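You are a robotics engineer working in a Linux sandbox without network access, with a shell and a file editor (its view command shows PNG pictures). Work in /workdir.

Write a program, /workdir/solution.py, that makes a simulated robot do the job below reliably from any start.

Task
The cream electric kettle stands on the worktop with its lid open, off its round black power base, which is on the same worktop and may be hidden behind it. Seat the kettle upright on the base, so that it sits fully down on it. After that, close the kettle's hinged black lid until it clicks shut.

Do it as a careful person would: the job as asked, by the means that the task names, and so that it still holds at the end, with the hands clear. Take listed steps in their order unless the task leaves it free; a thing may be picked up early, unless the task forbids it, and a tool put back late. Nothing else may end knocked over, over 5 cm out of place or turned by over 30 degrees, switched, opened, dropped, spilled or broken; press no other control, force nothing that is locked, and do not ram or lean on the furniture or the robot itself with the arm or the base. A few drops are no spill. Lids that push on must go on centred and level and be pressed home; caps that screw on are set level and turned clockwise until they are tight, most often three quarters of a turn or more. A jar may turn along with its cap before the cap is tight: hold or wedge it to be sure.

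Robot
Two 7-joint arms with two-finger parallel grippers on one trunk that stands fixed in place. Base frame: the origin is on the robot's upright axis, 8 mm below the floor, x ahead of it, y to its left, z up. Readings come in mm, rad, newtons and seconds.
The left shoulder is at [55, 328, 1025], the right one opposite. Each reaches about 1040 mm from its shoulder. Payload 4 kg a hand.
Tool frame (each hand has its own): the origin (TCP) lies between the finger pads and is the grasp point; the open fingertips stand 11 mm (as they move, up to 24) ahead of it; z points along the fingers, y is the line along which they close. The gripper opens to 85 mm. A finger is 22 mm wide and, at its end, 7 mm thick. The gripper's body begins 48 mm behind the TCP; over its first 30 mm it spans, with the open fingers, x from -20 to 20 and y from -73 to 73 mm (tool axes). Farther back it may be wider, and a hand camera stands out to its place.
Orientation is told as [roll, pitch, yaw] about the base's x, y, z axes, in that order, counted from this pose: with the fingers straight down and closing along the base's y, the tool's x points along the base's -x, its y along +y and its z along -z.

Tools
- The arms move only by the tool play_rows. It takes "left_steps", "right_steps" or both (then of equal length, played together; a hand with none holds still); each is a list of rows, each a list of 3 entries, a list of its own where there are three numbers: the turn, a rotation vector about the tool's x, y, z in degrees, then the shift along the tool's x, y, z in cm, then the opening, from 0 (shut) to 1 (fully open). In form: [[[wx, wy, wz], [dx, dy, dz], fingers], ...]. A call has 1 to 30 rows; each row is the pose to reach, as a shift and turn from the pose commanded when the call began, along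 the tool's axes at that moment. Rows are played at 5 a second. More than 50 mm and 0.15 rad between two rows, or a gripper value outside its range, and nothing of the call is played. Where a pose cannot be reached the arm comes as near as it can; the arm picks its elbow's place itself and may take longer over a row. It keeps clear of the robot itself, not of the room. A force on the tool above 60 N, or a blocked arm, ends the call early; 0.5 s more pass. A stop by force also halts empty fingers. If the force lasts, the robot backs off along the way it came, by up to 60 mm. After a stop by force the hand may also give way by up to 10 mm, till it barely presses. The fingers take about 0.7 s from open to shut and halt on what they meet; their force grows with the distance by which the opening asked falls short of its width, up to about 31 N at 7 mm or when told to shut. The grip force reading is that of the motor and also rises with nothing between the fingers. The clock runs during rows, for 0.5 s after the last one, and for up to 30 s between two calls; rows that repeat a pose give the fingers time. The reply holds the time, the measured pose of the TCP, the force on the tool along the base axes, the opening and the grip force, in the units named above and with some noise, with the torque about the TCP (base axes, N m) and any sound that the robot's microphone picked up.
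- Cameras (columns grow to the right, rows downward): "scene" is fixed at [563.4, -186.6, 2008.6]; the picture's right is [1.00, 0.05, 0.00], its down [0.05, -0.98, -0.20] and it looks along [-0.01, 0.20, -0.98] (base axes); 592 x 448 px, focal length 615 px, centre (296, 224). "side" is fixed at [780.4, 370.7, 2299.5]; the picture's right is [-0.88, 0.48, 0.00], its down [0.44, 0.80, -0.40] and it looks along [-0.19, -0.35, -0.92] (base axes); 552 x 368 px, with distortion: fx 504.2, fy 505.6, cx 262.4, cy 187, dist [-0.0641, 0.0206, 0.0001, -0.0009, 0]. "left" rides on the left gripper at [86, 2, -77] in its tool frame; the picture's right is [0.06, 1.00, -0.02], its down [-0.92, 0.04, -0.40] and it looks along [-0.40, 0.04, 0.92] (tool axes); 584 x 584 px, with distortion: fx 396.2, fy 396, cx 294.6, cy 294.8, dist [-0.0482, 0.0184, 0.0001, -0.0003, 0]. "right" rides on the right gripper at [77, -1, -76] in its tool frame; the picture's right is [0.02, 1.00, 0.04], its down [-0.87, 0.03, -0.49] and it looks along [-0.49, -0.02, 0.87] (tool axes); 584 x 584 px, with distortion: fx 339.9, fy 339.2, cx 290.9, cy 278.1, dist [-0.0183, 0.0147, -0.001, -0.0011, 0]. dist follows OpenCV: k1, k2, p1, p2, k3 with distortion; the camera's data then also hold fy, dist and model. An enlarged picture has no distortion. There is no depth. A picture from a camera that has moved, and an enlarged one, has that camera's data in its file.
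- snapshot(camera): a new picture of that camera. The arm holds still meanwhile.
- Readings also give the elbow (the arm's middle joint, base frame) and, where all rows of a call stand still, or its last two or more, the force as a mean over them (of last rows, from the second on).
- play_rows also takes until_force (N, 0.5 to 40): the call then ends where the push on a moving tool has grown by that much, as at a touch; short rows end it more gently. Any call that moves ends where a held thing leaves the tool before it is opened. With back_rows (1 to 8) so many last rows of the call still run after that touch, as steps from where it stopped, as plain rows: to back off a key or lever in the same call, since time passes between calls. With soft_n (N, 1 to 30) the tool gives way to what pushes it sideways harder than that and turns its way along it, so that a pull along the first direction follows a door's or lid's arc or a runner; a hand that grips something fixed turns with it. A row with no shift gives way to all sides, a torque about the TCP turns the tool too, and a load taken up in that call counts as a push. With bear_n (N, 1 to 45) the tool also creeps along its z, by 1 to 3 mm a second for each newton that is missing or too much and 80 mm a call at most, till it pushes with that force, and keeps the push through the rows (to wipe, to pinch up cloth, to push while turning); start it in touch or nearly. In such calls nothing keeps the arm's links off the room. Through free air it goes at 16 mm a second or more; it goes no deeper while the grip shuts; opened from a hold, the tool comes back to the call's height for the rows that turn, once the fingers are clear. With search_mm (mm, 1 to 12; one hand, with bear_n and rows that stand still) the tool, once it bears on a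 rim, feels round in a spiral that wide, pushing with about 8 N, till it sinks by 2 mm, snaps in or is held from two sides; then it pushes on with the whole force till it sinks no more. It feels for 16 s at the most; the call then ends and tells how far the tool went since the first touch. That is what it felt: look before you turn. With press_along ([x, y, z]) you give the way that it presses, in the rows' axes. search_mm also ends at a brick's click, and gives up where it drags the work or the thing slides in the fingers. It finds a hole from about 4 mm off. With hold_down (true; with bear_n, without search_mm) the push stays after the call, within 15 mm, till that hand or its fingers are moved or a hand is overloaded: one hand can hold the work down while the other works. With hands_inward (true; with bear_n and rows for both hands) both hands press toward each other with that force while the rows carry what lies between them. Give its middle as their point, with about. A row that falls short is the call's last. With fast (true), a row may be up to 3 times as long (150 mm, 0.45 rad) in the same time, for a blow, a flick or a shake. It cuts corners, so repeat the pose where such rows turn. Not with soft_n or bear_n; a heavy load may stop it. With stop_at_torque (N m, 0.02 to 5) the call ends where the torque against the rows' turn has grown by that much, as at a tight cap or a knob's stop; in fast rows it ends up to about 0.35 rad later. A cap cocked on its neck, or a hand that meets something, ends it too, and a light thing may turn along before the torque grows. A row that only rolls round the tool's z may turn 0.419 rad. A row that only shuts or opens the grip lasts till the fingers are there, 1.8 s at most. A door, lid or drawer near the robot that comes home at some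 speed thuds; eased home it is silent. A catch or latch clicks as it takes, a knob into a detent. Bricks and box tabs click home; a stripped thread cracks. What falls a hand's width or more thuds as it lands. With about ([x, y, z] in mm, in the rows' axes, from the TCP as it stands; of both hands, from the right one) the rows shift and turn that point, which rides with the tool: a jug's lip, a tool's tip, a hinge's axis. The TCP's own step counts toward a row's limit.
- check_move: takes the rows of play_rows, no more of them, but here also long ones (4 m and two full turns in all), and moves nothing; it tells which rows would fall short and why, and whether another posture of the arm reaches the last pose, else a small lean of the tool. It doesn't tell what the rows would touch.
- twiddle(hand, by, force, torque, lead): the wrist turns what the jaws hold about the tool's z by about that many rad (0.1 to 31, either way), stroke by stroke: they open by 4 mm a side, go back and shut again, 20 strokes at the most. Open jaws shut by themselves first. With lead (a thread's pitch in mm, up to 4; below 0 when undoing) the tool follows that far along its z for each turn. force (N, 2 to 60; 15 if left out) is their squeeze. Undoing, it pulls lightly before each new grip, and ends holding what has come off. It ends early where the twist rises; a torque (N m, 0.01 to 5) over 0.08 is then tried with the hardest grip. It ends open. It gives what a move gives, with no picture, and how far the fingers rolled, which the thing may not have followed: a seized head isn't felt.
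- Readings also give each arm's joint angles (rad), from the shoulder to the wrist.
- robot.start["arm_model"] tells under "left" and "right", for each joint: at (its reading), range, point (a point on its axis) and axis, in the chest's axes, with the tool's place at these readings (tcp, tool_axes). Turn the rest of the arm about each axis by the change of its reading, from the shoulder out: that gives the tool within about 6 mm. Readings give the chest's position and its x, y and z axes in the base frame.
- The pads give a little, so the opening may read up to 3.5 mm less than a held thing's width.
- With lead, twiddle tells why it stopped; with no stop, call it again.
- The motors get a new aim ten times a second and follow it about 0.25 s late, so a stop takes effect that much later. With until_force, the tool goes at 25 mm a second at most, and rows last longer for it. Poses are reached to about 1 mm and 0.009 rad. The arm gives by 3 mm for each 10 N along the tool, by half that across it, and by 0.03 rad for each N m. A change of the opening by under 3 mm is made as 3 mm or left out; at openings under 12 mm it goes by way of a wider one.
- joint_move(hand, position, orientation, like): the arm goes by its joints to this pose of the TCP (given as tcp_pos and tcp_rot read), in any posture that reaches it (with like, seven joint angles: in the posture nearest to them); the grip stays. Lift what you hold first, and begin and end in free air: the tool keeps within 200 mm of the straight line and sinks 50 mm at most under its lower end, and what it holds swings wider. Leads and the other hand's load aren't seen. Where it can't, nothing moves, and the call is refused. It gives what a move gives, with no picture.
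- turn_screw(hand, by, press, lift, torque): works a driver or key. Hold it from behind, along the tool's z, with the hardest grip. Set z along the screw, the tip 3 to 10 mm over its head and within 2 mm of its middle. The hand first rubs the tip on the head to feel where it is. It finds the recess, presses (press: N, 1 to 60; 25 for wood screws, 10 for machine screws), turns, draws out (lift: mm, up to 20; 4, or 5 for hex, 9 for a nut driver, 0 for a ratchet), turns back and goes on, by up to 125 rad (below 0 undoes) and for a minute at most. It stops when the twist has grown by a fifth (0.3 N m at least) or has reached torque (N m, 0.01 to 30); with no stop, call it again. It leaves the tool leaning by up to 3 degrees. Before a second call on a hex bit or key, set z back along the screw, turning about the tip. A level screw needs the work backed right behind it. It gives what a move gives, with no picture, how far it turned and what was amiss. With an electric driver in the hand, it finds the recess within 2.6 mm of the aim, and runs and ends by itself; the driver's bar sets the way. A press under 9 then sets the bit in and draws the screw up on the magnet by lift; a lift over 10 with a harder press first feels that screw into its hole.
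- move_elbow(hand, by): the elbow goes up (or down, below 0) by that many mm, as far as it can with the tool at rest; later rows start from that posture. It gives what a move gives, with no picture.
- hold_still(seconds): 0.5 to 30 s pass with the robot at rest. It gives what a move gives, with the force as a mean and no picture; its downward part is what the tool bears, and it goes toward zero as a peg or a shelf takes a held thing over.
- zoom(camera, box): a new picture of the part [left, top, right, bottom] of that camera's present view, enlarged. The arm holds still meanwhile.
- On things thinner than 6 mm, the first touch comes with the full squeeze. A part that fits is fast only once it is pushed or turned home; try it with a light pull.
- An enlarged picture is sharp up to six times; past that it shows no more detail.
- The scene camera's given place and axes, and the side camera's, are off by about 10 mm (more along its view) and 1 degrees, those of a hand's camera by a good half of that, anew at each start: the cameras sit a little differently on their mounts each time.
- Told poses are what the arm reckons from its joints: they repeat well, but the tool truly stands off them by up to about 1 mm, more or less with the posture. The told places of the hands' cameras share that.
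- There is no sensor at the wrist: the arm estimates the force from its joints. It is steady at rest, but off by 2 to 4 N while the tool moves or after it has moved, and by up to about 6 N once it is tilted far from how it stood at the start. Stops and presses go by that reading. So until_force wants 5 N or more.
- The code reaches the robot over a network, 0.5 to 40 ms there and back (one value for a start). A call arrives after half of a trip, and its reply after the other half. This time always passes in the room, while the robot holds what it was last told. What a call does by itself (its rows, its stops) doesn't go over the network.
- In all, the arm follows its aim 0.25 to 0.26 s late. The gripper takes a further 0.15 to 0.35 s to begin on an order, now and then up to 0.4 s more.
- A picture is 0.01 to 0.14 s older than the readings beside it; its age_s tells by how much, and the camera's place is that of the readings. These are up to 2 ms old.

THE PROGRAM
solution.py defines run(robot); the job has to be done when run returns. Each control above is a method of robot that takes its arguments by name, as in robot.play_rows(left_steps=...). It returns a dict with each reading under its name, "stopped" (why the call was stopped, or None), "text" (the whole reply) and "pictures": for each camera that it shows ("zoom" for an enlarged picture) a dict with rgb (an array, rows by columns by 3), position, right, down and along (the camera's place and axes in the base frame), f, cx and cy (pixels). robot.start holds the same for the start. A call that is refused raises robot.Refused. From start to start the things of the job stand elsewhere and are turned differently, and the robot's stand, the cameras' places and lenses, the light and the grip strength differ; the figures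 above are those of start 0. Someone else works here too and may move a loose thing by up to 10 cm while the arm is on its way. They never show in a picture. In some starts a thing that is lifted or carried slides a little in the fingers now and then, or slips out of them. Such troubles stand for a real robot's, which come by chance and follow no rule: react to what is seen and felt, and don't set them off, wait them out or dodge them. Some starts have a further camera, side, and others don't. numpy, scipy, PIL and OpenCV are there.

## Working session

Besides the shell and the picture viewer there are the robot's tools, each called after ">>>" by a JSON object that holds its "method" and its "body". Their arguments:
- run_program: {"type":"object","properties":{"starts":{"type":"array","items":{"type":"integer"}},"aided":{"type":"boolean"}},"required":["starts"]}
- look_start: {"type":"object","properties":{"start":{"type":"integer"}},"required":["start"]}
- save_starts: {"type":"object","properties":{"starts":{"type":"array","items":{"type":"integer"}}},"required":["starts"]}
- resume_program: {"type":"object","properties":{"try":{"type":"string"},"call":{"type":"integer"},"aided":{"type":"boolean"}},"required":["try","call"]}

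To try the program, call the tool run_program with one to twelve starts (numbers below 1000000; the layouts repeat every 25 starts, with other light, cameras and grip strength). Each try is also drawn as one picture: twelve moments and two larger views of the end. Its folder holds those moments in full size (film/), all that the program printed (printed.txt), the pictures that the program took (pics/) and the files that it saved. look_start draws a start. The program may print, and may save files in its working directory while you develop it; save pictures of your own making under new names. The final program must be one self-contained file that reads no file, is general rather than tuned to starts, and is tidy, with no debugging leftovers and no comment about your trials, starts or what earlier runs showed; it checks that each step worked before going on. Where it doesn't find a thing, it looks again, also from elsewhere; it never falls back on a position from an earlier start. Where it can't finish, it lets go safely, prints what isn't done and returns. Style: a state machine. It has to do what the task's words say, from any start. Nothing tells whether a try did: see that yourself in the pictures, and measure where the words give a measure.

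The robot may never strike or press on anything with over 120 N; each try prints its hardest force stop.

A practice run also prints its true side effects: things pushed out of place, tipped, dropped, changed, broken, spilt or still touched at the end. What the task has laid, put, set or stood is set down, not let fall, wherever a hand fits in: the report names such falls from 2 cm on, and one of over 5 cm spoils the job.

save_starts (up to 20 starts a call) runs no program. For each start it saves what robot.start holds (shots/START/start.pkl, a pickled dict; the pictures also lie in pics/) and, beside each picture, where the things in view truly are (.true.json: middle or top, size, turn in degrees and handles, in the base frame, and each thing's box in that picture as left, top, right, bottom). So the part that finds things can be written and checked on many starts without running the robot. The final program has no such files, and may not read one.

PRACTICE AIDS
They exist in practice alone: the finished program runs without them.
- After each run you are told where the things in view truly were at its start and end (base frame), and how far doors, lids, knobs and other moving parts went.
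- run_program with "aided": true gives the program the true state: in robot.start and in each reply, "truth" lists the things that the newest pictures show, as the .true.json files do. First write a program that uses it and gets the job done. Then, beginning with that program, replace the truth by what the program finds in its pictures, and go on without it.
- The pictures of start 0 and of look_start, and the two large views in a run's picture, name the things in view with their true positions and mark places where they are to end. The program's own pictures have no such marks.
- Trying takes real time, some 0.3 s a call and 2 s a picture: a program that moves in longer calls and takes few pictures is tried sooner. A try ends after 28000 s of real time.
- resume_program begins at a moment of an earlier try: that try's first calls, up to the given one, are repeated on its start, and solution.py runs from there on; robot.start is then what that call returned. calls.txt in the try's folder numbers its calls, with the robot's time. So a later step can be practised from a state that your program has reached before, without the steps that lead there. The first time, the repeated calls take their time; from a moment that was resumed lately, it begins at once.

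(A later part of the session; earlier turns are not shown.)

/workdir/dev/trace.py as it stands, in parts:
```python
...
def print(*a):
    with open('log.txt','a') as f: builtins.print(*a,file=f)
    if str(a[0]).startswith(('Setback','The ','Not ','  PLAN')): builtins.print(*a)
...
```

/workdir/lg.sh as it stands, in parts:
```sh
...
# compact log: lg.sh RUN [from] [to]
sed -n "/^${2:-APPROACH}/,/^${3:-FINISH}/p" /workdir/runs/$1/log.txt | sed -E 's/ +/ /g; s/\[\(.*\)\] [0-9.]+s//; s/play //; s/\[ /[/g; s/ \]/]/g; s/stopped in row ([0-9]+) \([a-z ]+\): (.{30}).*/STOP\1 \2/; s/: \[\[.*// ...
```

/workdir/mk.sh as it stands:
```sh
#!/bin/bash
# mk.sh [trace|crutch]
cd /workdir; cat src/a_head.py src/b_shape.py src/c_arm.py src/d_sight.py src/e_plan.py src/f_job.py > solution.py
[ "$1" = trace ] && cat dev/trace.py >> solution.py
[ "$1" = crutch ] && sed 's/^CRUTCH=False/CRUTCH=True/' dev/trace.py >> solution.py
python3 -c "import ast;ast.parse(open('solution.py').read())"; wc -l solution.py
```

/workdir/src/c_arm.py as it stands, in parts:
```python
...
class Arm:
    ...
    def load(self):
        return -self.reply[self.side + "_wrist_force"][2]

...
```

>>> {"method": "run_program", "body": {"starts": [608238,63,113,88,138,163], "aided": true}}

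```text
start 608238: the program ran to its end; ended at 377 s after 259 calls; force stops 0; side effects: none; picture: runs/047_start608238/film.png
truly, at the start (base frame, mm): kettle middle [651.0, 84.0, 1017.0], turned 1.0 degrees; kettle base top [891.0, 67.0, 936.0], turned -172.0 degrees; kettle lid middle [673.0, 85.0, 1176.0], turned to 82.0 degrees (shut 0.0, open 82.0); towel warmer door middle [694.0, -361.0, 1118.0], turned to 0.0 degrees (shut 0.0, open 110.0); sponge middle [523.0, 265.0, 936.0]; dish cloth middle [850.0, -354.0, 1260.0], its own corners [[710.0, -224.0, 1261.0], [719.0, -484.0, 1261.0], [981.0, -479.0, 1260.0], [973.0, -219.0, 1262.0]], 100% lying open; top right counter drawer middle [713.0, -387.0, 797.0], slid to 0.0 (shut 0.0, open 475.0); kettle switch middle [677.0, -12.0, 941.0], turned to -0.0 degrees (shut 0.0, open 14.0)
truly, at the end (base frame, mm): kettle middle [876.0, 102.0, 1034.0], turned 128.0 degrees; kettle base top [892.0, 82.0, 936.0], turned 175.0 degrees; kettle lid middle [892.0, 80.0, 1135.0], turned to -0.0 degrees (shut 0.0, open 82.0); towel warmer door middle [694.0, -361.0, 1118.0], turned to 0.0 degrees (shut 0.0, open 110.0); sponge middle [523.0, 265.0, 936.0]; dish cloth middle [850.0, -354.0, 1260.0], its own corners [[710.0, -224.0, 1261.0], [719.0, -484.0, 1261.0], [981.0, -479.0, 1260.0], [973.0, -219.0, 1262.0]], 100% lying open
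truly, parts that move: kettle lid turns from 0 (shut) to 82 (open) degrees: 82 at the start, -0 to 82 on the way, -0 at the end; towel warmer door turns from 0 (shut) to 110 (open) degrees: 0 at the start, 0 to 0 on the way, 0 at the end; top right counter drawer slides from 0 (shut) to 475 (open) mm: 0 at the start, 0 to 0 on the way, 0 at the end; kettle switch turns from 0 (shut) to 14 (open) degrees: -0 at the start, -0 to -0 on the way, -0 at the end; soap dispenser pump slides from 0 (shut) to 13 (open) mm: -0 at the start, -0 to -0 on the way, -0 at the end
  PLAN cord 120 42 0.53
  PLAN 16.5 left offset 94 from [619.7  85.3 919.2] 1 to [620.6  88.1 919.2] 105 swing 0 2.4s
  PLAN 17.0 left offset 94 from [554.3 116.2 919.2] 2 to [620.6  88.1 919.2] 105 swing 0 2.2s
  PLAN 34.9 right offset 70 from [620.9  87.  920.4] 105 to [891.5  68.3 935.4] 132 swing -45 1.6s
The kettle is seated on its base.
The lid is shut.

start 63: the program ran to its end; ended at 577 s after 395 calls; force stops 0; side effects: none; picture: runs/047_start63/film.png
truly, at the start (base frame, mm): kettle middle [651.0, 84.0, 1017.0], turned 1.0 degrees; kettle base top [891.0, 67.0, 936.0], turned -172.0 degrees; kettle lid middle [673.0, 85.0, 1176.0], turned to 82.0 degrees (shut 0.0, open 82.0); sponge middle [523.0, 265.0, 936.0]; towel warmer door middle [694.0, -361.0, 1118.0], turned to 0.0 degrees (shut 0.0, open 110.0); towel warmer switch middle [701.0, -510.0, 953.0], turned to -7.0 degrees (shut -7.0, open 7.0)
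truly, at the end (base frame, mm): kettle middle [875.0, 104.0, 1033.0], turned 131.0 degrees; kettle base top [891.0, 83.0, 936.0], turned 177.0 degrees; kettle lid middle [893.0, 83.0, 1134.0], turned to -0.0 degrees (shut 0.0, open 82.0); towel warmer door middle [694.0, -361.0, 1118.0], turned to 0.0 degrees (shut 0.0, open 110.0); sponge middle [523.0, 265.0, 936.0]; dish cloth middle [850.0, -354.0, 1260.0], its own corners [[710.0, -224.0, 1261.0], [719.0, -484.0, 1261.0], [981.0, -479.0, 1260.0], [973.0, -219.0, 1262.0]], 100% lying open
truly, parts that move: kettle lid turns from 0 (shut) to 82 (open) degrees: 82 at the start, -0 to 82 on the way, -0 at the end; towel warmer door turns from 0 (shut) to 110 (open) degrees: 0 at the start, 0 to 0 on the way, 0 at the end; towel warmer switch turns from -7 (shut) to 7 (open) degrees: -7 at the start, -7 to -7 on the way, -7 at the end; tap spout turns from 0 (shut) to 60 (open) degrees: 0 at the start, 0 to 0 on the way, 0 at the end; kettle switch turns from 0 (shut) to 14 (open) degrees: -0 at the start, -0 to -0 on the way, -0 at the end; soap dispenser pump slides from 0 (shut) to 13 (open) mm: -0 at the start, -0 to -0 on the way, -0 at the end
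  PLAN cord 124 48 0.46
  PLAN 16.1 left offset 94 from [619.5  84.4 920. ] 1 to [620.6  78.3 920. ] 105 swing 0 2.2s
  PLAN 34.9 right offset 70 from [621.4  78.7 920.5] 105 to [891.4  67.5 936. ] 132 swing -45 1.9s
Setback in clear_cord: the kettle slid too far in the hand
  PLAN cord 120 57 0.57
  PLAN 34.7 right offset 70 from [665.   80.3 920. ] 131 to [891.   81.2 936. ] 132 swing -45 1.8s
The kettle is seated on its base.
The lid is shut.

start 113: the program ran to its end; ended at 353 s after 248 calls; force stops 0; side effects: none; picture: runs/047_start113/film.png
truly, at the start (base frame, mm): kettle middle [651.0, 84.0, 1017.0], turned 1.0 degrees; kettle base top [891.0, 67.0, 936.0], turned -172.0 degrees; kettle lid middle [673.0, 85.0, 1176.0], turned to 82.0 degrees (shut 0.0, open 82.0); sponge middle [523.0, 265.0, 936.0]; towel warmer door middle [694.0, -361.0, 1118.0], turned to 0.0 degrees (shut 0.0, open 110.0); towel warmer switch middle [701.0, -510.0, 953.0], turned to -7.0 degrees (shut -7.0, open 7.0)
truly, at the end (base frame, mm): kettle middle [872.0, 92.0, 1033.0], turned 132.0 degrees; kettle base top [891.0, 71.0, 936.0], turned -175.0 degrees; kettle lid middle [891.0, 71.0, 1134.0], turned to -0.0 degrees (shut 0.0, open 82.0); towel warmer door middle [694.0, -361.0, 1118.0], turned to 0.0 degrees (shut 0.0, open 110.0); sponge middle [523.0, 265.0, 936.0]; dish cloth middle [850.0, -354.0, 1260.0], its own corners [[710.0, -224.0, 1261.0], [719.0, -484.0, 1261.0], [981.0, -479.0, 1260.0], [973.0, -219.0, 1262.0]], 100% lying open
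truly, parts that move: kettle lid turns from 0 (shut) to 82 (open) degrees: 82 at the start, -0 to 82 on the way, -0 at the end; towel warmer door turns from 0 (shut) to 110 (open) degrees: 0 at the start, 0 to 0 on the way, 0 at the end; towel warmer switch turns from -7 (shut) to 7 (open) degrees: -7 at the start, -7 to -7 on the way, -7 at the end; tap spout turns from 0 (shut) to 60 (open) degrees: 0 at the start, 0 to 0 on the way, 0 at the end; kettle switch turns from 0 (shut) to 14 (open) degrees: -0 at the start, -0 to -0 on the way, 0 at the end; soap dispenser pump slides from 0 (shut) to 13 (open) mm: -0 at the start, -0 to -0 on the way, -0 at the end
  PLAN cord 120 39 0.48
  PLAN 16.3 left offset 94 from [619.7  84.8 919.4] 1 to [625.5  86.6 919.4] 105 swing 0 2.4s
  PLAN 34.9 right offset 70 from [625.8  87.3 919.5] 105 to [891.5  67.3 935.4] 132 swing -45 2.0s
The kettle is seated on its base.
The lid is shut.

start 88: the program ran to its end; ended at 361 s after 256 calls; force stops 0; side effects: none; picture: runs/047_start88/film.png
truly, at the start (base frame, mm): kettle middle [651.0, 84.0, 1017.0], turned 1.0 degrees; kettle base top [891.0, 67.0, 936.0], turned -172.0 degrees; kettle lid middle [673.0, 85.0, 1176.0], turned to 82.0 degrees (shut 0.0, open 82.0); sponge middle [523.0, 265.0, 936.0]; towel warmer door middle [694.0, -361.0, 1118.0], turned to 0.0 degrees (shut 0.0, open 110.0); towel warmer switch middle [701.0, -510.0, 953.0], turned to -7.0 degrees (shut -7.0, open 7.0)
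truly, at the end (base frame, mm): kettle middle [871.0, 96.0, 1033.0], turned 132.0 degrees; kettle base top [890.0, 75.0, 936.0], turned -178.0 degrees; kettle lid middle [889.0, 75.0, 1134.0], turned to -0.0 degrees (shut 0.0, open 82.0); towel warmer door middle [694.0, -361.0, 1118.0], turned to 0.0 degrees (shut 0.0, open 110.0); sponge middle [523.0, 265.0, 936.0]; dish cloth middle [850.0, -354.0, 1260.0], its own corners [[710.0, -224.0, 1261.0], [719.0, -484.0, 1261.0], [981.0, -479.0, 1260.0], [973.0, -219.0, 1262.0]], 100% lying open
truly, parts that move: kettle lid turns from 0 (shut) to 82 (open) degrees: 82 at the start, -0 to 82 on the way, -0 at the end; towel warmer door turns from 0 (shut) to 110 (open) degrees: 0 at the start, 0 to 0 on the way, 0 at the end; towel warmer switch turns from -7 (shut) to 7 (open) degrees: -7 at the start, -7 to -7 on the way, -7 at the end; kettle switch turns from 0 (shut) to 14 (open) degrees: -0 at the start, -0 to -0 on the way, 0 at the end; soap dispenser pump slides from 0 (shut) to 13 (open) mm: -0 at the start, -0 to -0 on the way, -0 at the end
  PLAN cord 112 39 0.58
  PLAN 16.4 left offset 94 from [620.  84. 919.] 1 to [622.1  85.1 919. ] 105 swing 0 2.2s
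  PLAN 34.9 right offset 70 from [623.3  84.9 919. ] 105 to [890.8  66.8 935.3] 132 swing -45 1.9s
The kettle is seated on its base.
The lid is shut.

start 138: the program ran to its end; ended at 359 s after 262 calls; force stops 0; side effects: none; picture: runs/047_start138/film.png
truly, at the start (base frame, mm): kettle middle [651.0, 84.0, 1017.0], turned 1.0 degrees; kettle base top [891.0, 67.0, 936.0], turned -172.0 degrees; kettle lid middle [673.0, 85.0, 1176.0], turned to 82.0 degrees (shut 0.0, open 82.0); towel warmer door middle [694.0, -361.0, 1118.0], turned to 0.0 degrees (shut 0.0, open 110.0); sponge middle [523.0, 265.0, 936.0]; towel warmer switch middle [701.0, -510.0, 953.0], turned to -7.0 degrees (shut -7.0, open 7.0); dish cloth middle [850.0, -354.0, 1260.0], its own corners [[710.0, -224.0, 1261.0], [719.0, -484.0, 1261.0], [981.0, -479.0, 1260.0], [973.0, -219.0, 1262.0]], 100% lying open; top right counter drawer middle [713.0, -387.0, 797.0], slid to 0.0 (shut 0.0, open 475.0); kettle switch middle [677.0, -12.0, 941.0], turned to -0.0 degrees (shut 0.0, open 14.0)
truly, at the end (base frame, mm): kettle middle [872.0, 92.0, 1033.0], turned 133.0 degrees; kettle base top [891.0, 70.0, 936.0], turned -174.0 degrees; kettle lid middle [890.0, 71.0, 1134.0], turned to -0.0 degrees (shut 0.0, open 82.0); towel warmer door middle [694.0, -361.0, 1118.0], turned to 0.0 degrees (shut 0.0, open 110.0); sponge middle [523.0, 265.0, 936.0]; dish cloth middle [850.0, -354.0, 1260.0], its own corners [[710.0, -224.0, 1261.0], [719.0, -484.0, 1261.0], [981.0, -479.0, 1260.0], [973.0, -219.0, 1262.0]], 100% lying open
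truly, parts that move: kettle lid turns from 0 (shut) to 82 (open) degrees: 82 at the start, -0 to 82 on the way, -0 at the end; towel warmer door turns from 0 (shut) to 110 (open) degrees: 0 at the start, 0 to 0 on the way, 0 at the end; towel warmer switch turns from -7 (shut) to 7 (open) degrees: -7 at the start, -7 to -7 on the way, -7 at the end; top right counter drawer slides from 0 (shut) to 475 (open) mm: 0 at the start, 0 to 0 on the way, 0 at the end; kettle switch turns from 0 (shut) to 14 (open) degrees: -0 at the start, -0 to -0 on the way, 0 at the end; soap dispenser pump slides from 0 (shut) to 13 (open) mm: -0 at the start, -0 to -0 on the way, -0 at the end
  PLAN cord 120 36 0.52
  PLAN 16.6 left offset 94 from [619.5  84.4 919. ] 1 to [620.5  80.5 919. ] 105 swing 0 2.4s
  PLAN 34.9 right offset 70 from [621.7  81.3 918.9] 106 to [891.1  66.9 935. ] 132 swing -45 1.8s
The kettle is seated on its base.
The lid is shut.

start 163: the program ran to its end; ended at 352 s after 250 calls; force stops 0; side effects: none; picture: runs/047_start163/film.png
truly, at the start (base frame, mm): kettle middle [651.0, 84.0, 1017.0], turned 1.0 degrees; kettle base top [891.0, 67.0, 936.0], turned -172.0 degrees; kettle lid middle [673.0, 85.0, 1176.0], turned to 82.0 degrees (shut 0.0, open 82.0); sponge middle [523.0, 265.0, 936.0]; towel warmer door middle [694.0, -361.0, 1118.0], turned to 0.0 degrees (shut 0.0, open 110.0); towel warmer switch middle [701.0, -510.0, 953.0], turned to -7.0 degrees (shut -7.0, open 7.0)
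truly, at the end (base frame, mm): kettle middle [873.0, 90.0, 1033.0], turned 132.0 degrees; kettle base top [891.0, 70.0, 936.0], turned -174.0 degrees; kettle lid middle [892.0, 68.0, 1134.0], turned to -0.0 degrees (shut 0.0, open 82.0); towel warmer door middle [694.0, -361.0, 1118.0], turned to 0.0 degrees (shut 0.0, open 110.0); sponge middle [523.0, 265.0, 936.0]; dish cloth middle [850.0, -354.0, 1260.0], its own corners [[710.0, -224.0, 1261.0], [719.0, -484.0, 1261.0], [981.0, -479.0, 1260.0], [973.0, -219.0, 1262.0]], 100% lying open
truly, parts that move: kettle lid turns from 0 (shut) to 82 (open) degrees: 82 at the start, -0 to 82 on the way, -0 at the end; towel warmer door turns from 0 (shut) to 110 (open) degrees: 0 at the start, 0 to 0 on the way, 0 at the end; towel warmer switch turns from -7 (shut) to 7 (open) degrees: -7 at the start, -7 to -7 on the way, -7 at the end; tap spout turns from 0 (shut) to 60 (open) degrees: 0 at the start, 0 to 0 on the way, 0 at the end; kettle switch turns from 0 (shut) to 14 (open) degrees: -0 at the start, -0 to -0 on the way, 0 at the end; soap dispenser pump slides from 0 (shut) to 13 (open) mm: -0 at the start, -0 to -0 on the way, -0 at the end
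  PLAN cord 120 33 0.58
  PLAN 16.1 left offset 94 from [620.5  83.8 918.9] 1 to [619.1  84.7 918.9] 105 swing 0 2.5s
  PLAN 34.9 right offset 70 from [619.1  85.5 919.5] 105 to [891.8  66.8 935.3] 132 swing -45 1.9s
The kettle is seated on its base.
The lid is shut.
```

```bash
cd /workdir && for s in 608238 63; do echo == $s; awk '/CLEAR_CORD/{p=1} /TIP_LID|RECOVER/{if(p)exit} p' runs/047_start$s/log.txt | sed -E 's/\[\([0-9, ()]*\]//; s/ERR base [^k]*//; s/True x1 +[0-9.]+s//; s/lid [0-9./]+//' | cut -c1-160 | head -26; done; tail -4 runs/047_start608238/log.txt
```

```text
== 608238
CLEAR_CORD
    play right 295.8 [845.9, 105.3, 1120.7] F [0.9, 0.9, -3.7] w 28.0 26.8 [ 1.   1.1  1.   1.3 -0.  -0.6  1. ]    
  look 24  ket [-0.2  1.3  0.5] yaw -0.2 lean 0.3/0  byaw 98.0 [891.  67.] off [ 19.3 -34.5  23.4]
    play right 298.7 [832.3, 125.3, 1114.8] F [2.1, -1.7, -8.8] w 28.0 27.2 [ 1.   1.1  1.   1.3 -0.  -0.6  1. ]    
  look 25  ket [ 3.7 -2.   1.1] yaw -0.1 lean 2.9/3  byaw 98.0 [891.  67.] off [ 11.4 -21.5  23. ]
    play right 302.4 [824.7, 142.1, 1117.1] F [1.1, 2.6, -5.8] w 28.0 27.0 [ 1.   1.1  1.   1.3  0.  -0.6  1. ]    
  look 26  ket [ 3.8  3.8 -0.2] yaw -0.0 lean 3.0/3  byaw 90.0 [893.  76.] off [ -1.4 -10.   21.7]
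    play right 306.4 [821.0, 158.3, 1115.1] F [0.0, 0.1, -9.4] w 28.0 26.6 [ 1.   1.   0.9  1.3  0.3 -0.6  1. ]    
  look 27  ket [ 6.  -0.4  2.1] yaw 0.2 lean 4.0/4  byaw 86.0 [892.  80.] off [ 0.9 -3.8 25. ]
LOWER
    play right 309.1 [824.5, 153.6, 1114.2] F [1.0, 1.2, -4.5] w 27.6 27.0 [ 0.9  1.   0.8  1.2  0.5 -0.7  0.8]    
  look 28  ket [4.6 2.3 0.9] yaw 0.3 lean 2.7/3  byaw 85.0 [892.  82.] off [ 3.6 -2.4 19.7]
    play right 311.5 [832.5, 155.3, 1112.2] F [-1.4, 0.7, -0.3] w 27.6 26.6 [ 0.9  1.   0.8  1.2  0.6 -0.6  0.7]    
  look 29  ket [0.2 0.2 0.9] yaw -0.1 lean 0.8/1  byaw 85.0 [892.  82.] off [ 4.  -5.4 17.7]
RELEASE
    play right 315.2 [832.3, 155.2, 1110.3] F [0.3, 0.8, 0.2] w 39.2 0.1 [ 0.9  1.   0.8  1.2  0.6 -0.6  0.7]    
    play right 318.1 [836.6, 146.8, 1114.9] F [0.5, 0.7, -0.4] w 39.2 0.2 [ 1.1  1.2  1.1  1.2 -0.2 -0.3  0.8]    
    play right 319.6 [836.6, 146.8, 1114.9] F [0.4, 0.7, -0.3] w 50.0 0.0 [ 1.1  1.2  1.1  1.2 -0.2 -0.3  0.8]    
    play right 324.4 [741.5, 115.6, 1115.0] F [1.0, 2.4, -0.3] w 50.0 0.1 [ 1.3  1.1  1.2  1.6 -0.2 -0.5  0.8]    
  look 30  ket [-0.3  0.   1.5] yaw -0.3 lean 0.7/1  byaw 85.0 [892.  82.] off [ 3.2 -5.3 18.2]
PRESS_LID
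    play right 334.6 [742.0, 115.4, 1114.7] F [0.7, 1.3, -0.7] w 0.0 21.3 [ 0.7  0.8 -0.   1.6 -0.6 -0.8  2. ]    
  look 31  ket [-0.4 -0.1  1.5] yaw -0.3 lean 0.7/1  byaw 85.0 [892.  82.] off [ 3.2 -5.3 18.2]
  look 32  ket [-0.3 -0.3  1.1] yaw -0.3 lean 0.7/1  byaw 85.0 [892.  82.] off [ 3.6 -5.5 17.8]
  look 33  ket [-0.4 -0.3  1.2] yaw -0.3 lean 0.7/1  byaw 85.0 [892.  82.] off [ 3.7 -5.4 17.8]
  look 34  ket [-0.3 -0.2  1.1] yaw -0.3 lean 0.6/1  byaw 85.0 [892.  82.] off [ 3.7 -5.3 17.7]
== 63
CLEAR_CORD
    play right 276.6 [844.4, 107.2, 1118.9] F [2.0, -1.4, -10.9] w 27.3 35.3 [ 1.   1.1  1.   1.3 -0.1 -0.6  0.9]    
  look 22  ket [ 6.1 -3.2  3.1] yaw -0.7 lean 4.3/5  byaw 98.0 [891.  67.] off [ 27.1 -31.2  27.5]
    play right 280.0 [838.5, 119.9, 1118.0] F [3.7, -1.9, -10.0] w 26.7 35.9 [ 1.   1.1  1.   1.3  0.  -0.6  0.9]    
  look 23  ket [ 7.3 -2.4  3.8] yaw -0.4 lean 4.7/5  byaw 98.0 [891.  67.] off [ 20.5 -20.   27.2]
    play right 282.7 [832.1, 130.8, 1118.6] F [1.4, -1.4, -11.0] w 26.0 36.0 [ 1.   1.   0.9  1.3  0.2 -0.6  0.9]    
  look 24  ket [ 9.2 -5.7  5.8] yaw -0.3 lean 6.6/7  byaw 97.0 [892.  68.] off [ 17.5 -14.4  31.3]
    play right 285.3 [828.8, 136.1, 1119.1] F [4.0, -3.1, -9.8] w 25.7 36.4 [ 0.9  0.9  0.8  1.3  0.4 -0.5  0.8]    
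  look 25  ket [ 8.4 -1.9  4.4] yaw -0.6 lean 5.7/6  byaw 96.0 [892.  70.] off [10.3 -6.7 28.8]
    play right 289.9 [822.9, 142.9, 1118.8] F [5.6, -0.7, -10.5] w 25.7 36.2 [ 0.9  0.9  0.8  1.2  0.7 -0.5  0.5]    
  look 26  ket [ 9.5 -1.7  4.8] yaw -0.1 lean 5.8/6  byaw 91.0 [893.  76.] off [ 6.2 -4.4 28.2]
    play right 294.3 [824.4, 148.4, 1119.1] F [3.3, 0.0, -9.0] w 25.7 35.7 [ 0.9  0.9  0.8  1.1  0.9 -0.6  0.2]    
  look 27  ket [ 4.1 -5.2  4.5] yaw -0.5 lean 3.5/4  byaw 88.0 [891.  80.] off [ 3.3 -3.9 25.8]
Setback in clear_cord: the kettle slid too far in the hand
FINISH
  look 36 True x1 [(288, 327), (584, 614), (185, 193)] 1.1s ERR base [0.3 0.2 0.1] ket [ 0.3 -0.3  1.1] yaw -0.4 lean 0.7/1 lid -0.0/-0.0 byaw 175.0 [892.  82.] off [ 3.4 -5.3 17.6]
The kettle is seated on its base.
The lid is shut.
```

```bash
cd /workdir && wc -l dev/exp[1-8].py; for i in 4 5 6 7 8; do echo "== $i"; grep -n "^def \|#" dev/exp$i.py | cut -c1-160; done; ls -d runs/02[2-9]* runs/03[0-5]*; cat dev/crop3.py; ./mk.sh trace
```

```text
  22 dev/exp1.py
  18 dev/exp2.py
  13 dev/exp3.py
  21 dev/exp4.py
  15 dev/exp5.py
   8 dev/exp6.py
  21 dev/exp7.py
   6 dev/exp8.py
 124 total
== 4
2:def run(robot):
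== 5
2:def run(robot):
== 6
2:def run(robot):
== 7
2:def run(robot):
== 8
2:def run(robot):
runs/022_start15
runs/023_start15
runs/024_start15
runs/025_start15
runs/027_start15
runs/028_start15
runs/029_start15
runs/030_start15
runs/031_start15
runs/032_start15
runs/033_start15
runs/034_start15
runs/035_start15
# crop3.py RUN x,y,z cams(0..3) call... : crops from a clean run
import cv2,numpy as np,sys,glob,json,itertools
run=sys.argv[1]; b=np.array(eval(sys.argv[2]),float); files=iter(sorted(glob.glob(f'/workdir/runs/{run}/pics/*_zoom.png'))); F={}
for l in open(f'/workdir/runs/{run}/calls.txt'):
    if 'zoom' in l: F[int(l.split()[0])]=next(files)
ims=[]
for n in map(int,sys.argv[4:]):
    for c in sys.argv[3]:
        f=F[n+int(c)]; p=json.load(open(f[:-3]+'json')); g=cv2.GaussianBlur(cv2.imread(f),(0,0),0.6)
        l=(b-p['position'])@np.column_stack([p['right'],p['down'],p['along']]); u=p['f']*l[:2]/l[2]+(p['cx'],p['cy']); s=1.4/(p['f']/l[2])
        im=cv2.warpAffine(np.uint8(255*np.clip(g/130.,0,1)**0.55),np.array([[s,0,220-s*u[0]],[0,s,170-s*u[1]]]),(440,340),flags=cv2.INTER_CUBIC)
        cv2.putText(im,'%d %s'%(n,c),(4,16),0,0.5,(0,0,255),1); ims.append(im)
while len(ims)%3: ims.append(ims[0]*0)
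cv2.imwrite('/workdir/pics/m.png',np.vstack([np.hstack(ims[i:i+3]) for i in range(0,len(ims),3)]))
1369 solution.py
```

>>> {"method": "run_program", "body": {"starts": [15,115,17], "aided": true}}

```text
start 15: the program ran to its end; ended at 427 s after 245 calls; force stops 0; side effects: none; picture: runs/048_start15/film.png
truly, at the start (base frame, mm): kettle middle [684.0, 9.0, 1003.0], turned 13.0 degrees; kettle base top [896.0, -47.0, 922.0], turned 179.0 degrees; kettle lid middle [705.0, 14.0, 1162.0], turned to 82.0 degrees (shut 0.0, open 82.0); towel warmer door middle [685.0, -426.0, 1104.0], turned to 0.0 degrees (shut 0.0, open 110.0); sponge middle [652.0, 196.0, 922.0]
truly, at the end (base frame, mm): kettle middle [638.0, 25.0, 1003.0], turned 123.0 degrees; kettle base top [880.0, -13.0, 922.0], turned 165.0 degrees; kettle lid middle [626.0, 43.0, 1162.0], turned to 81.8 degrees (shut 0.0, open 82.0); towel warmer door middle [685.0, -426.0, 1104.0], turned to 0.0 degrees (shut 0.0, open 110.0); sponge middle [652.0, 196.0, 922.0]; dish cloth middle [841.0, -436.0, 1246.0], its own corners [[717.0, -291.0, 1247.0], [697.0, -551.0, 1247.0], [958.0, -575.0, 1246.0], [979.0, -315.0, 1248.0]], 100% lying open
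truly, parts that move: kettle lid turns from 0 (shut) to 82 (open) degrees: 82 at the start, 81.8 to 82 on the way, 81.8 at the end; towel warmer door turns from 0 (shut) to 110 (open) degrees: 0 at the start, 0 to 0 on the way, 0 at the end; kettle switch turns from 0 (shut) to 14 (open) degrees: -0 at the start, -0 to -0 on the way, 0 at the end; soap dispenser pump slides from 0 (shut) to 12 (open) mm: -0 at the start, -0 to -0 on the way, -0 at the end
  PLAN cord 116 24 0.63
  PLAN 17.1 left offset 94 from [654.2   2.7 904.9] 13 to [655.1  -1.5 904.9] 90 swing 0 2.5s
  PLAN 35.9 right offset 70 from [657.1  -3.1 905.4] 90 to [897.3 -45.7 921.2] 123 swing -30 2.1s
Setback in clear_cord: the cord lies across the seat and does not give way
  PLAN cord 108 24 0.66
Not done: the kettle is not seated on its base.
Not done: the lid has not clicked shut.

start 115: the program ran to its end; ended at 420 s after 216 calls; force stops 0; side effects: none; picture: runs/048_start115/film.png
truly, at the start (base frame, mm): kettle middle [684.0, 9.0, 1003.0], turned 13.0 degrees; kettle base top [896.0, -47.0, 922.0], turned 179.0 degrees; kettle lid middle [705.0, 14.0, 1162.0], turned to 82.0 degrees (shut 0.0, open 82.0); towel warmer door middle [685.0, -426.0, 1104.0], turned to 0.0 degrees (shut 0.0, open 110.0); sponge middle [652.0, 196.0, 922.0]
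truly, at the end (base frame, mm): kettle middle [642.0, 29.0, 1003.0], turned 123.0 degrees; kettle base top [882.0, -18.0, 922.0], turned 167.0 degrees; kettle lid middle [629.0, 47.0, 1162.0], turned to 81.8 degrees (shut 0.0, open 82.0); towel warmer door middle [685.0, -426.0, 1104.0], turned to 0.0 degrees (shut 0.0, open 110.0); sponge middle [652.0, 196.0, 922.0]; dish cloth middle [841.0, -436.0, 1246.0], its own corners [[717.0, -291.0, 1247.0], [697.0, -551.0, 1247.0], [958.0, -575.0, 1246.0], [979.0, -315.0, 1248.0]], 100% lying open
truly, parts that move: kettle lid turns from 0 (shut) to 82 (open) degrees: 82 at the start, 81.8 to 82 on the way, 81.8 at the end; towel warmer door turns from 0 (shut) to 110 (open) degrees: 0 at the start, 0 to 0 on the way, 0 at the end; kettle switch turns from 0 (shut) to 14 (open) degrees: -0 at the start, -0 to -0 on the way, 0 at the end; soap dispenser pump slides from 0 (shut) to 12 (open) mm: -0 at the start, -0 to -0 on the way, -0 at the end
  PLAN cord 116 21 0.63
  PLAN 17.1 left offset 94 from [654.2   0.  905.1] 13 to [656.8   1.5 905.1] 90 swing 0 2.4s
  PLAN 35.9 right offset 70 from [657.    0.3 905.6] 90 to [895.9 -48.6 921.7] 123 swing -30 2.0s
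Setback in clear_cord: the cord lies across the seat and does not give way
  PLAN cord 100 21 0.66
Not done: the kettle is not seated on its base.
Not done: the lid has not clicked shut.

start 17: the program ran to its end; ended at 260 s after 178 calls; force stops 0; side effects: none; picture: runs/048_start17/film.png
truly, at the start (base frame, mm): kettle middle [648.0, 74.0, 1008.0], turned 25.0 degrees; kettle base top [900.0, 84.0, 926.0], turned 165.0 degrees; kettle lid middle [667.0, 84.0, 1166.0], turned to 82.0 degrees (shut 0.0, open 82.0); sponge middle [543.0, 294.0, 926.0]; towel warmer door middle [733.0, -350.0, 1109.0], turned to 0.0 degrees (shut 0.0, open 110.0); towel warmer switch middle [749.0, -498.0, 944.0], turned to -7.0 degrees (shut -7.0, open 7.0)
truly, at the end (base frame, mm): kettle middle [887.0, 110.0, 1024.0], turned 130.0 degrees; kettle base top [905.0, 89.0, 926.0], turned 161.0 degrees; kettle lid middle [905.0, 89.0, 1124.0], turned to -0.0 degrees (shut 0.0, open 82.0); towel warmer door middle [733.0, -350.0, 1109.0], turned to 0.0 degrees (shut 0.0, open 110.0); sponge middle [543.0, 294.0, 926.0]
truly, parts that move: kettle lid turns from 0 (shut) to 82 (open) degrees: 82 at the start, -0 to 82 on the way, -0 at the end; towel warmer door turns from 0 (shut) to 110 (open) degrees: 0 at the start, 0 to 0 on the way, 0 at the end; towel warmer switch turns from -7 (shut) to 7 (open) degrees: -7 at the start, -7 to -7 on the way, -7 at the end; tap spout turns from 0 (shut) to 60 (open) degrees: 0 at the start, 0 to 0 on the way, 0 at the end; kettle switch turns from 0 (shut) to 14 (open) degrees: -0 at the start, -0 to -0 on the way, -0 at the end; soap dispenser pump slides from 0 (shut) to 13 (open) mm: -0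 at the start, -0 to -0 on the way, -0 at the end
  PLAN cord 124 57 0.48
  PLAN 36.3 left offset 70 from [619.   60.1 909. ] 25 to [900.5  83.6 925.2] 132 swing 30 2.1s
The kettle is seated on its base.
The lid is shut.
```

```bash
cd /workdir && for i in 4 5 6 7 8; do echo "== $i"; cat dev/exp$i.py | cut -c1-230; done; cat dev/crop2.py; awk '/CLEAR_CORD/{p=1} /TIP_LID|RECOVER/{if(p)exit} p' runs/048_start15/log.txt | sed -E 's/\[\([0-9, ()]*\]//; s/ERR base [^k]*//; s/True x1 +[0-9.]+s//; s/lid [0-9./]+//' | cut -c1-160 | head -26
```

```text
== 4

def run(robot):
    job=self=_job(robot,1,70,123,-30,(120,24,.5)); L,R=job.arms
    print('gap')
    (first, kettle, _), bearing = self.layout, self.move.cord.bearing
    yaw, place = 97, kettle[:2, 3]
    self.bring(frame(kettle[:3,3],yaw),10)
    height=first[2]+RIM_HEIGHT+2; free=R.load
    try:
      for n in range(14):
        dipped = frame((*place, height), bearing, 3.5) @ frame(yaw=yaw - bearing)
        self.bring(dipped, 4, until_force=16)
        base, kettle, _ = self.layout
        off = base[:2] - kettle[:2, 3]; d=np.hypot(*off); N=free-R.load
        print('  off %.1f'%d,'yaw',yaw,'N %.1f'%N,'slid',np.round(apart(self.grip,self.move.grip),1))
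        if d < 5 or np.linalg.norm(base - first) > 35 or yaw>136: break
        if d>42: place = kettle[:2, 3] + min(d-36,15) * unit(off)
        else:
            height=kettle[2,3]-np.clip(0.4*(10-N),-2,5)
            if N>5: place = kettle[:2, 3] + 6 * unit(off); yaw+=7
    except Setback as e: print('Setback',e)
== 5

def run(robot):
    job=self=_job(robot,1,70,123,-30,(120,24,.5)); L,R=job.arms
    print('gap')
    (first, kettle, _), c = self.layout, self.move.cord
    yaw = angles(self.move.goal)[0]; free=R.load
    root=apply(frame(first,c.bearing+np.degrees(np.arccos(c.distance/78))),(78,0,0))
    def heeled(height,turn,tilt=12,toward=255):
        return frame(root,-turn)@frame(first-root+height*UP,toward)@frame((78,0,0),pitch=tilt)@frame((-78,0,0),yaw+12-toward)
    def say():
        base,k,_=self.layout; print('  off',base[:2]-k[:2,3],'heel z %.1f'%(k[2,3]-first[2]-droop(k)),'N %.1f'%(free-R.load),'slid',np.round(apart(self.grip,self.move.grip),1))
    try:
        for p in (heeled(34,0),heeled(19,0),heeled(15,0),heeled(15,8),heeled(15,16),heeled(15,24),heeled(15,28),heeled(34,28)):
            self.bring(p,4,until_force=16); say()
    except Setback as e: print('Setback',e)
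== 6

def run(robot):
    job=_job(robot,1,70,123,-30,(120,24,.5)); L,R=job.arms; job.move=job.grip=None; R.opening=50; print('gap')
    job.sight.layout=job.layout._replace(base=np.array([918,-72,job.layout.base[2]]))
    state=job.survey
    try:
        while state.__name__!='tip_lid': state=state()
    except Setback as e: print('Setback',e)
== 7

def run(robot):
    job=_job(robot,1,70,123,-30,(120,24,.5)); L,R=job.arms
    base=job.layout.base
    prop=frame(base,133)@frame((92,0,13),165,26,-40)@frame((-24,0,0))
    L.grip(0)
    a=L.aim; g=backed(prop,90)
    for s in (0.25,0.5,0.75,1):
        p=between(a,g,s); j=L.posture(p); L.hop(p,j)
    L.glide(backed(prop,3),8,until_force=10)
    job.look()
    try:
        job.clear_cord()
        for i in range(4):
            job.move=job.move._replace(goal=frame(job.layout.base+SEAT_HEIGHT*UP,angles(job.layout.kettle)[0])); job.misfits=0
            nxt=job.lower(); print('The next',nxt.__name__)
            if nxt.__name__=='release': break
    except Setback as e: print('Setback',e)
    L.glide(g,8); job.look()
    if nxt.__name__=='release':
        job.travel(L,lookout(L)); job.release(); print('The seated',job.seated)
== 8

def run(robot):
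    job=_job(robot,0,94,105,30,(120,45,.5)); s=job.sight
    r=robot.snapshot(camera='right'); T=_tl(r['truth'],tuple(s.layout))
    print('The truth',T.base,T.kettle[:3,3],angles(T.kettle),T.lid,_tl.tilt)
    print('The look',s.look(T,False),s.quality)
# crop2.py RUN cams n1 n2 ... : large crops round the base
import pickle,cv2,numpy as np,sys
run=sys.argv[1]; cams=sys.argv[2].split(','); ims=[]
for n in map(int,sys.argv[3:]):
    d=pickle.load(open('/workdir/runs/%s/look%02d.pkl'%(run,n),'rb')); b=(d['truth'] or d['expected'])[0]+(0,0,30)
    for c,p,_ in d['rec'][0]['shots']:
        if c not in cams: continue
        l=(b-p['position'])@np.column_stack([p['right'],p['down'],p['along']]); u=p['f']*l[:2]/l[2]+(p['cx'],p['cy']); s=2.4/(p['f']/l[2])
        g=cv2.GaussianBlur(p['rgb'],(0,0),0.7)
        im=cv2.warpAffine(np.uint8(255*np.clip(g/110.,0,1)**0.5),np.array([[s,0,330-s*u[0]],[0,s,220-s*u[1]]]),(660,440),flags=cv2.INTER_CUBIC)[:,:,::-1].copy()
        cv2.putText(im,'%d %s'%(n,c),(4,16),0,0.5,(0,0,255),1); ims.append(im)
while len(ims)%2: ims.append(ims[0]*0)
cv2.imwrite('/workdir/pics/m.png',np.vstack([np.hstack(ims[i:i+2]) for i in range(0,len(ims),2)]))
CLEAR_CORD
    play right 260.7 [867.5, -20.4, 1103.9] F [0.7, 1.8, -8.5] w 27.6 32.5 [ 0.8  1.   0.7  1.4 -0.2 -0.7  1.3]    
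  look 22  ket [ 2.9 -4.2  2.4] yaw 0.0 lean 3.3/4  byaw 89.0 [896. -47.] off [ 28.  -57.2  25.3]
    play right 263.2 [860.3, -6.4, 1104.7] F [2.2, 0.6, -8.5] w 27.6 32.9 [ 0.9  1.   0.8  1.4 -0.2 -0.7  1.3]    
  look 23  ket [ 4.6 -5.4  2.8] yaw -0.2 lean 3.7/4  byaw 89.0 [896. -46.] off [ 22.7 -44.4  26.7]
    play right 265.7 [854.0, 6.0, 1104.2] F [2.3, -0.4, -8.7] w 26.8 32.9 [ 0.9  1.   0.8  1.4 -0.2 -0.7  1.3]    
  look 24  ket [ 6.3 -7.1  2.9] yaw 0.1 lean 5.2/6  byaw 88.0 [897. -45.] off [ 18.2 -37.9  28.8]
    play right 268.2 [850.9, 15.3, 1104.3] F [2.3, -0.3, -9.1] w 26.0 32.1 [ 0.9  1.   0.7  1.4 -0.2 -0.6  1.3]    
  look 25  ket [ 6.1 -6.5  2.4] yaw -0.3 lean 5.0/6  byaw 86.0 [897. -42.] off [ 15.  -30.5  28.2]
    play right 270.7 [847.0, 25.8, 1105.1] F [2.3, 1.2, -8.5] w 26.0 33.3 [ 0.9  1.   0.7  1.4 -0.2 -0.6  1.3]    
  look 26  ket [ 5.3 -4.7  1.6] yaw -0.8 lean 3.5/4  byaw 80.0 [888. -27.] off [ 18.5 -31.1  26.4]
    play right 273.2 [841.1, 38.7, 1105.0] F [2.6, -0.7, -7.8] w 26.0 32.8 [ 0.9  0.9  0.7  1.4 -0.2 -0.6  1.3]    
  look 27  ket [ 4.1 -5.   2.3] yaw -0.4 lean 3.6/4  byaw 75.0 [880. -13.] off [ 19.4 -33.2  26.1]
    play right 277.7 [869.7, -29.1, 1121.0] F [0.3, 2.3, -8.5] w 26.0 32.8 [ 0.7  0.9  0.6  1.4  0.  -0.6  1.2]    
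  look 28  ket [ 1.8 -0.1 -0.6] yaw -0.2 lean 0.1/1  byaw 75.0 [880. -13.] off [ 43.1 -91.3  36.1]
Setback in clear_cord: the cord lies across the seat and does not give way
```

```bash
cd /workdir && python3 dev/crop2.py 048_start15 scene,right,left 2 14
```

```text
(no output)
```

View /workdir/pics/m.png

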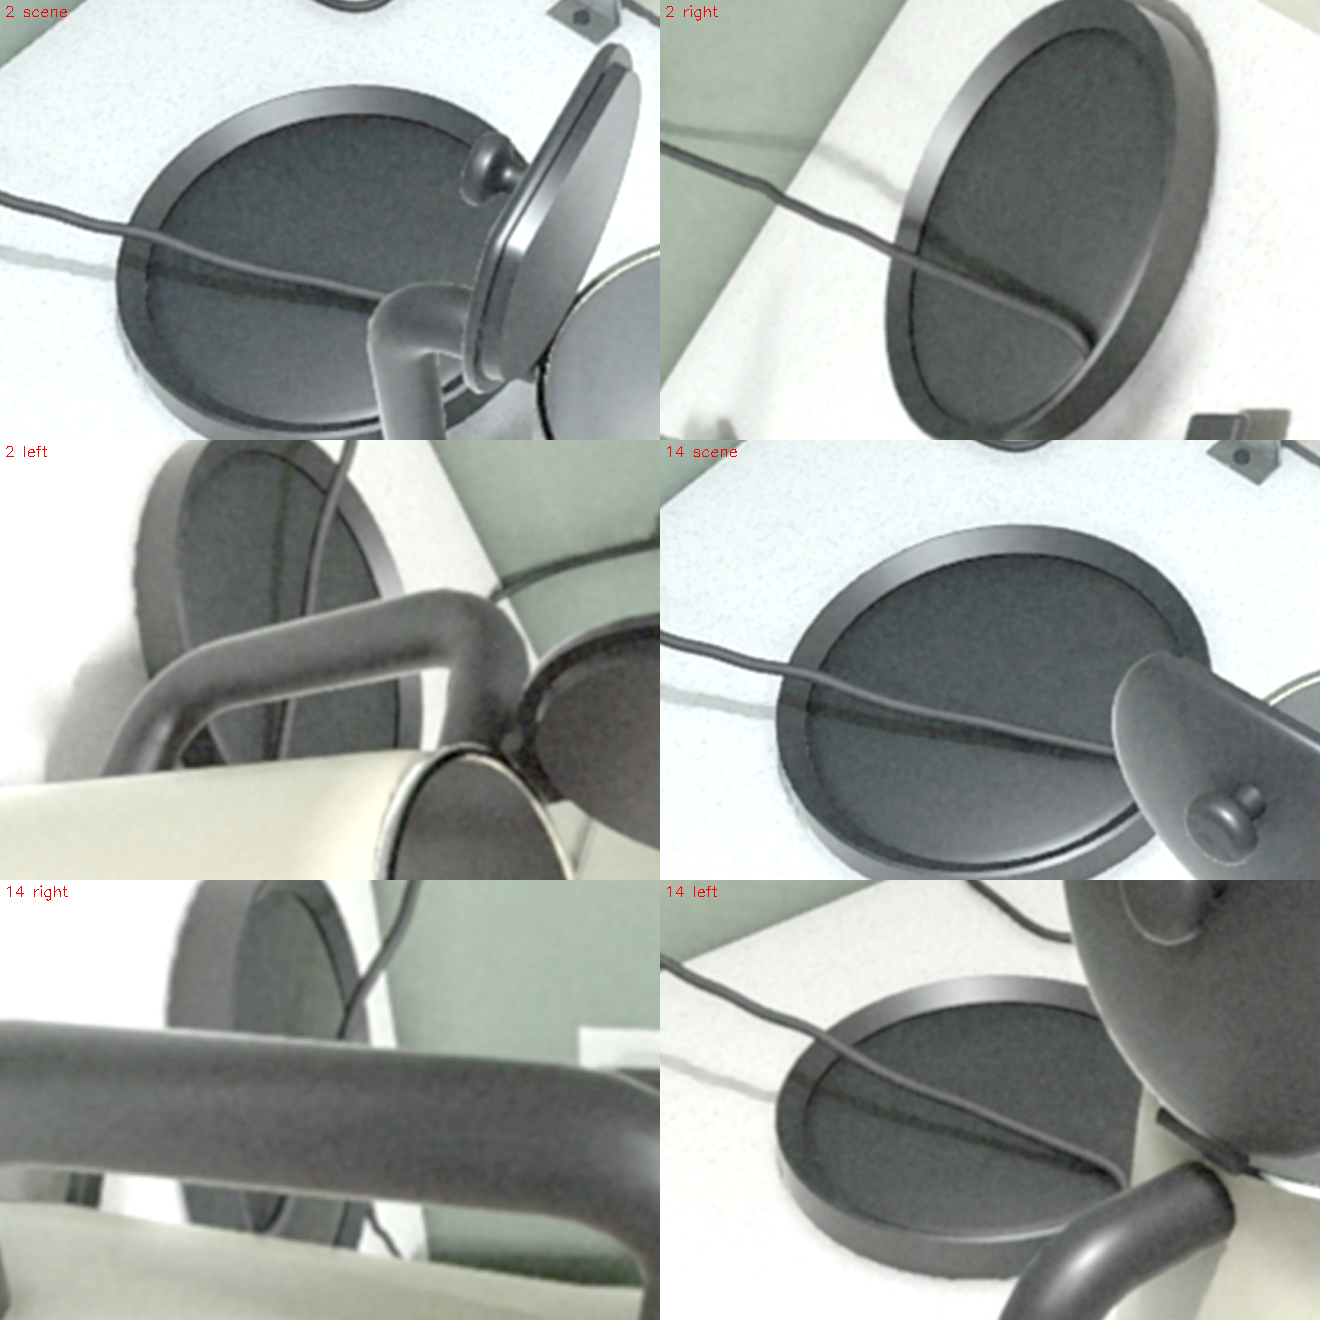

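```bash
cd /workdir && python3 - <<'EOF'
import pickle,cv2,numpy as np,glob
print(len(glob.glob('runs/048_start15/look*.pkl')), glob.glob('runs/048_start15/film/*')[:20])
ims=[]
for run,n,cams in (('048_start15',0,('scene','right','left')),):
    d=pickle.load(open('runs/%s/look%02d.pkl'%(run,n),'rb'))
    for c,p,_ in d['rec'][0]['shots']:
        print(c,p['rgb'].shape,np.round(p['position']))
        if c in cams:
            g=np.uint8(255*np.clip(p['rgb']/170.,0,1)**0.6)[:,:,::-1]; s=660/max(g.shape[:2]); g=cv2.resize(g,None,fx=s,fy=s); W=np.zeros((560,660,3),'uint8'); g=g[:560]; W[:g.shape[0],:g.shape[1]]=g; ims.append(W)
f=sorted(glob.glob('runs/048_start15/film/*'))
g=cv2.imread(f[11]); g=np.uint8(255*np.clip(g/170.,0,1)**0.6); s=660/max(g.shape[:2]); g=cv2.resize(g,None,fx=s,fy=s); W=np.zeros((560,660,3),'uint8'); g=g[:560]; W[:g.shape[0],:g.shape[1]]=g; ims.append(W)
cv2.imwrite('pics/m.png',np.vstack([np.hstack(ims[:2]),np.hstack(ims[2:4])]))
EOF
```

```text
33 ['runs/048_start15/film/02_45s.png', 'runs/048_start15/film/07_221s.png', 'runs/048_start15/film/11_427s.png', 'runs/048_start15/film/03_58s.png', 'runs/048_start15/film/08_261s.png', 'runs/048_start15/film/10_360s.png', 'runs/048_start15/film/05_149s.png', 'runs/048_start15/film/00_0s.png', 'runs/048_start15/film/06_181s.png', 'runs/048_start15/film/01_21s.png', 'runs/048_start15/film/09_293s.png', 'runs/048_start15/film/04_101s.png']
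scene (448, 592, 3) [ 322.  389. 1886.]
right (584, 584, 3) [ 392. -299. 1394.]
left (584, 584, 3) [ 395.  304. 1390.]
side (372, 552, 3) [ 784. -226. 2010.]
```

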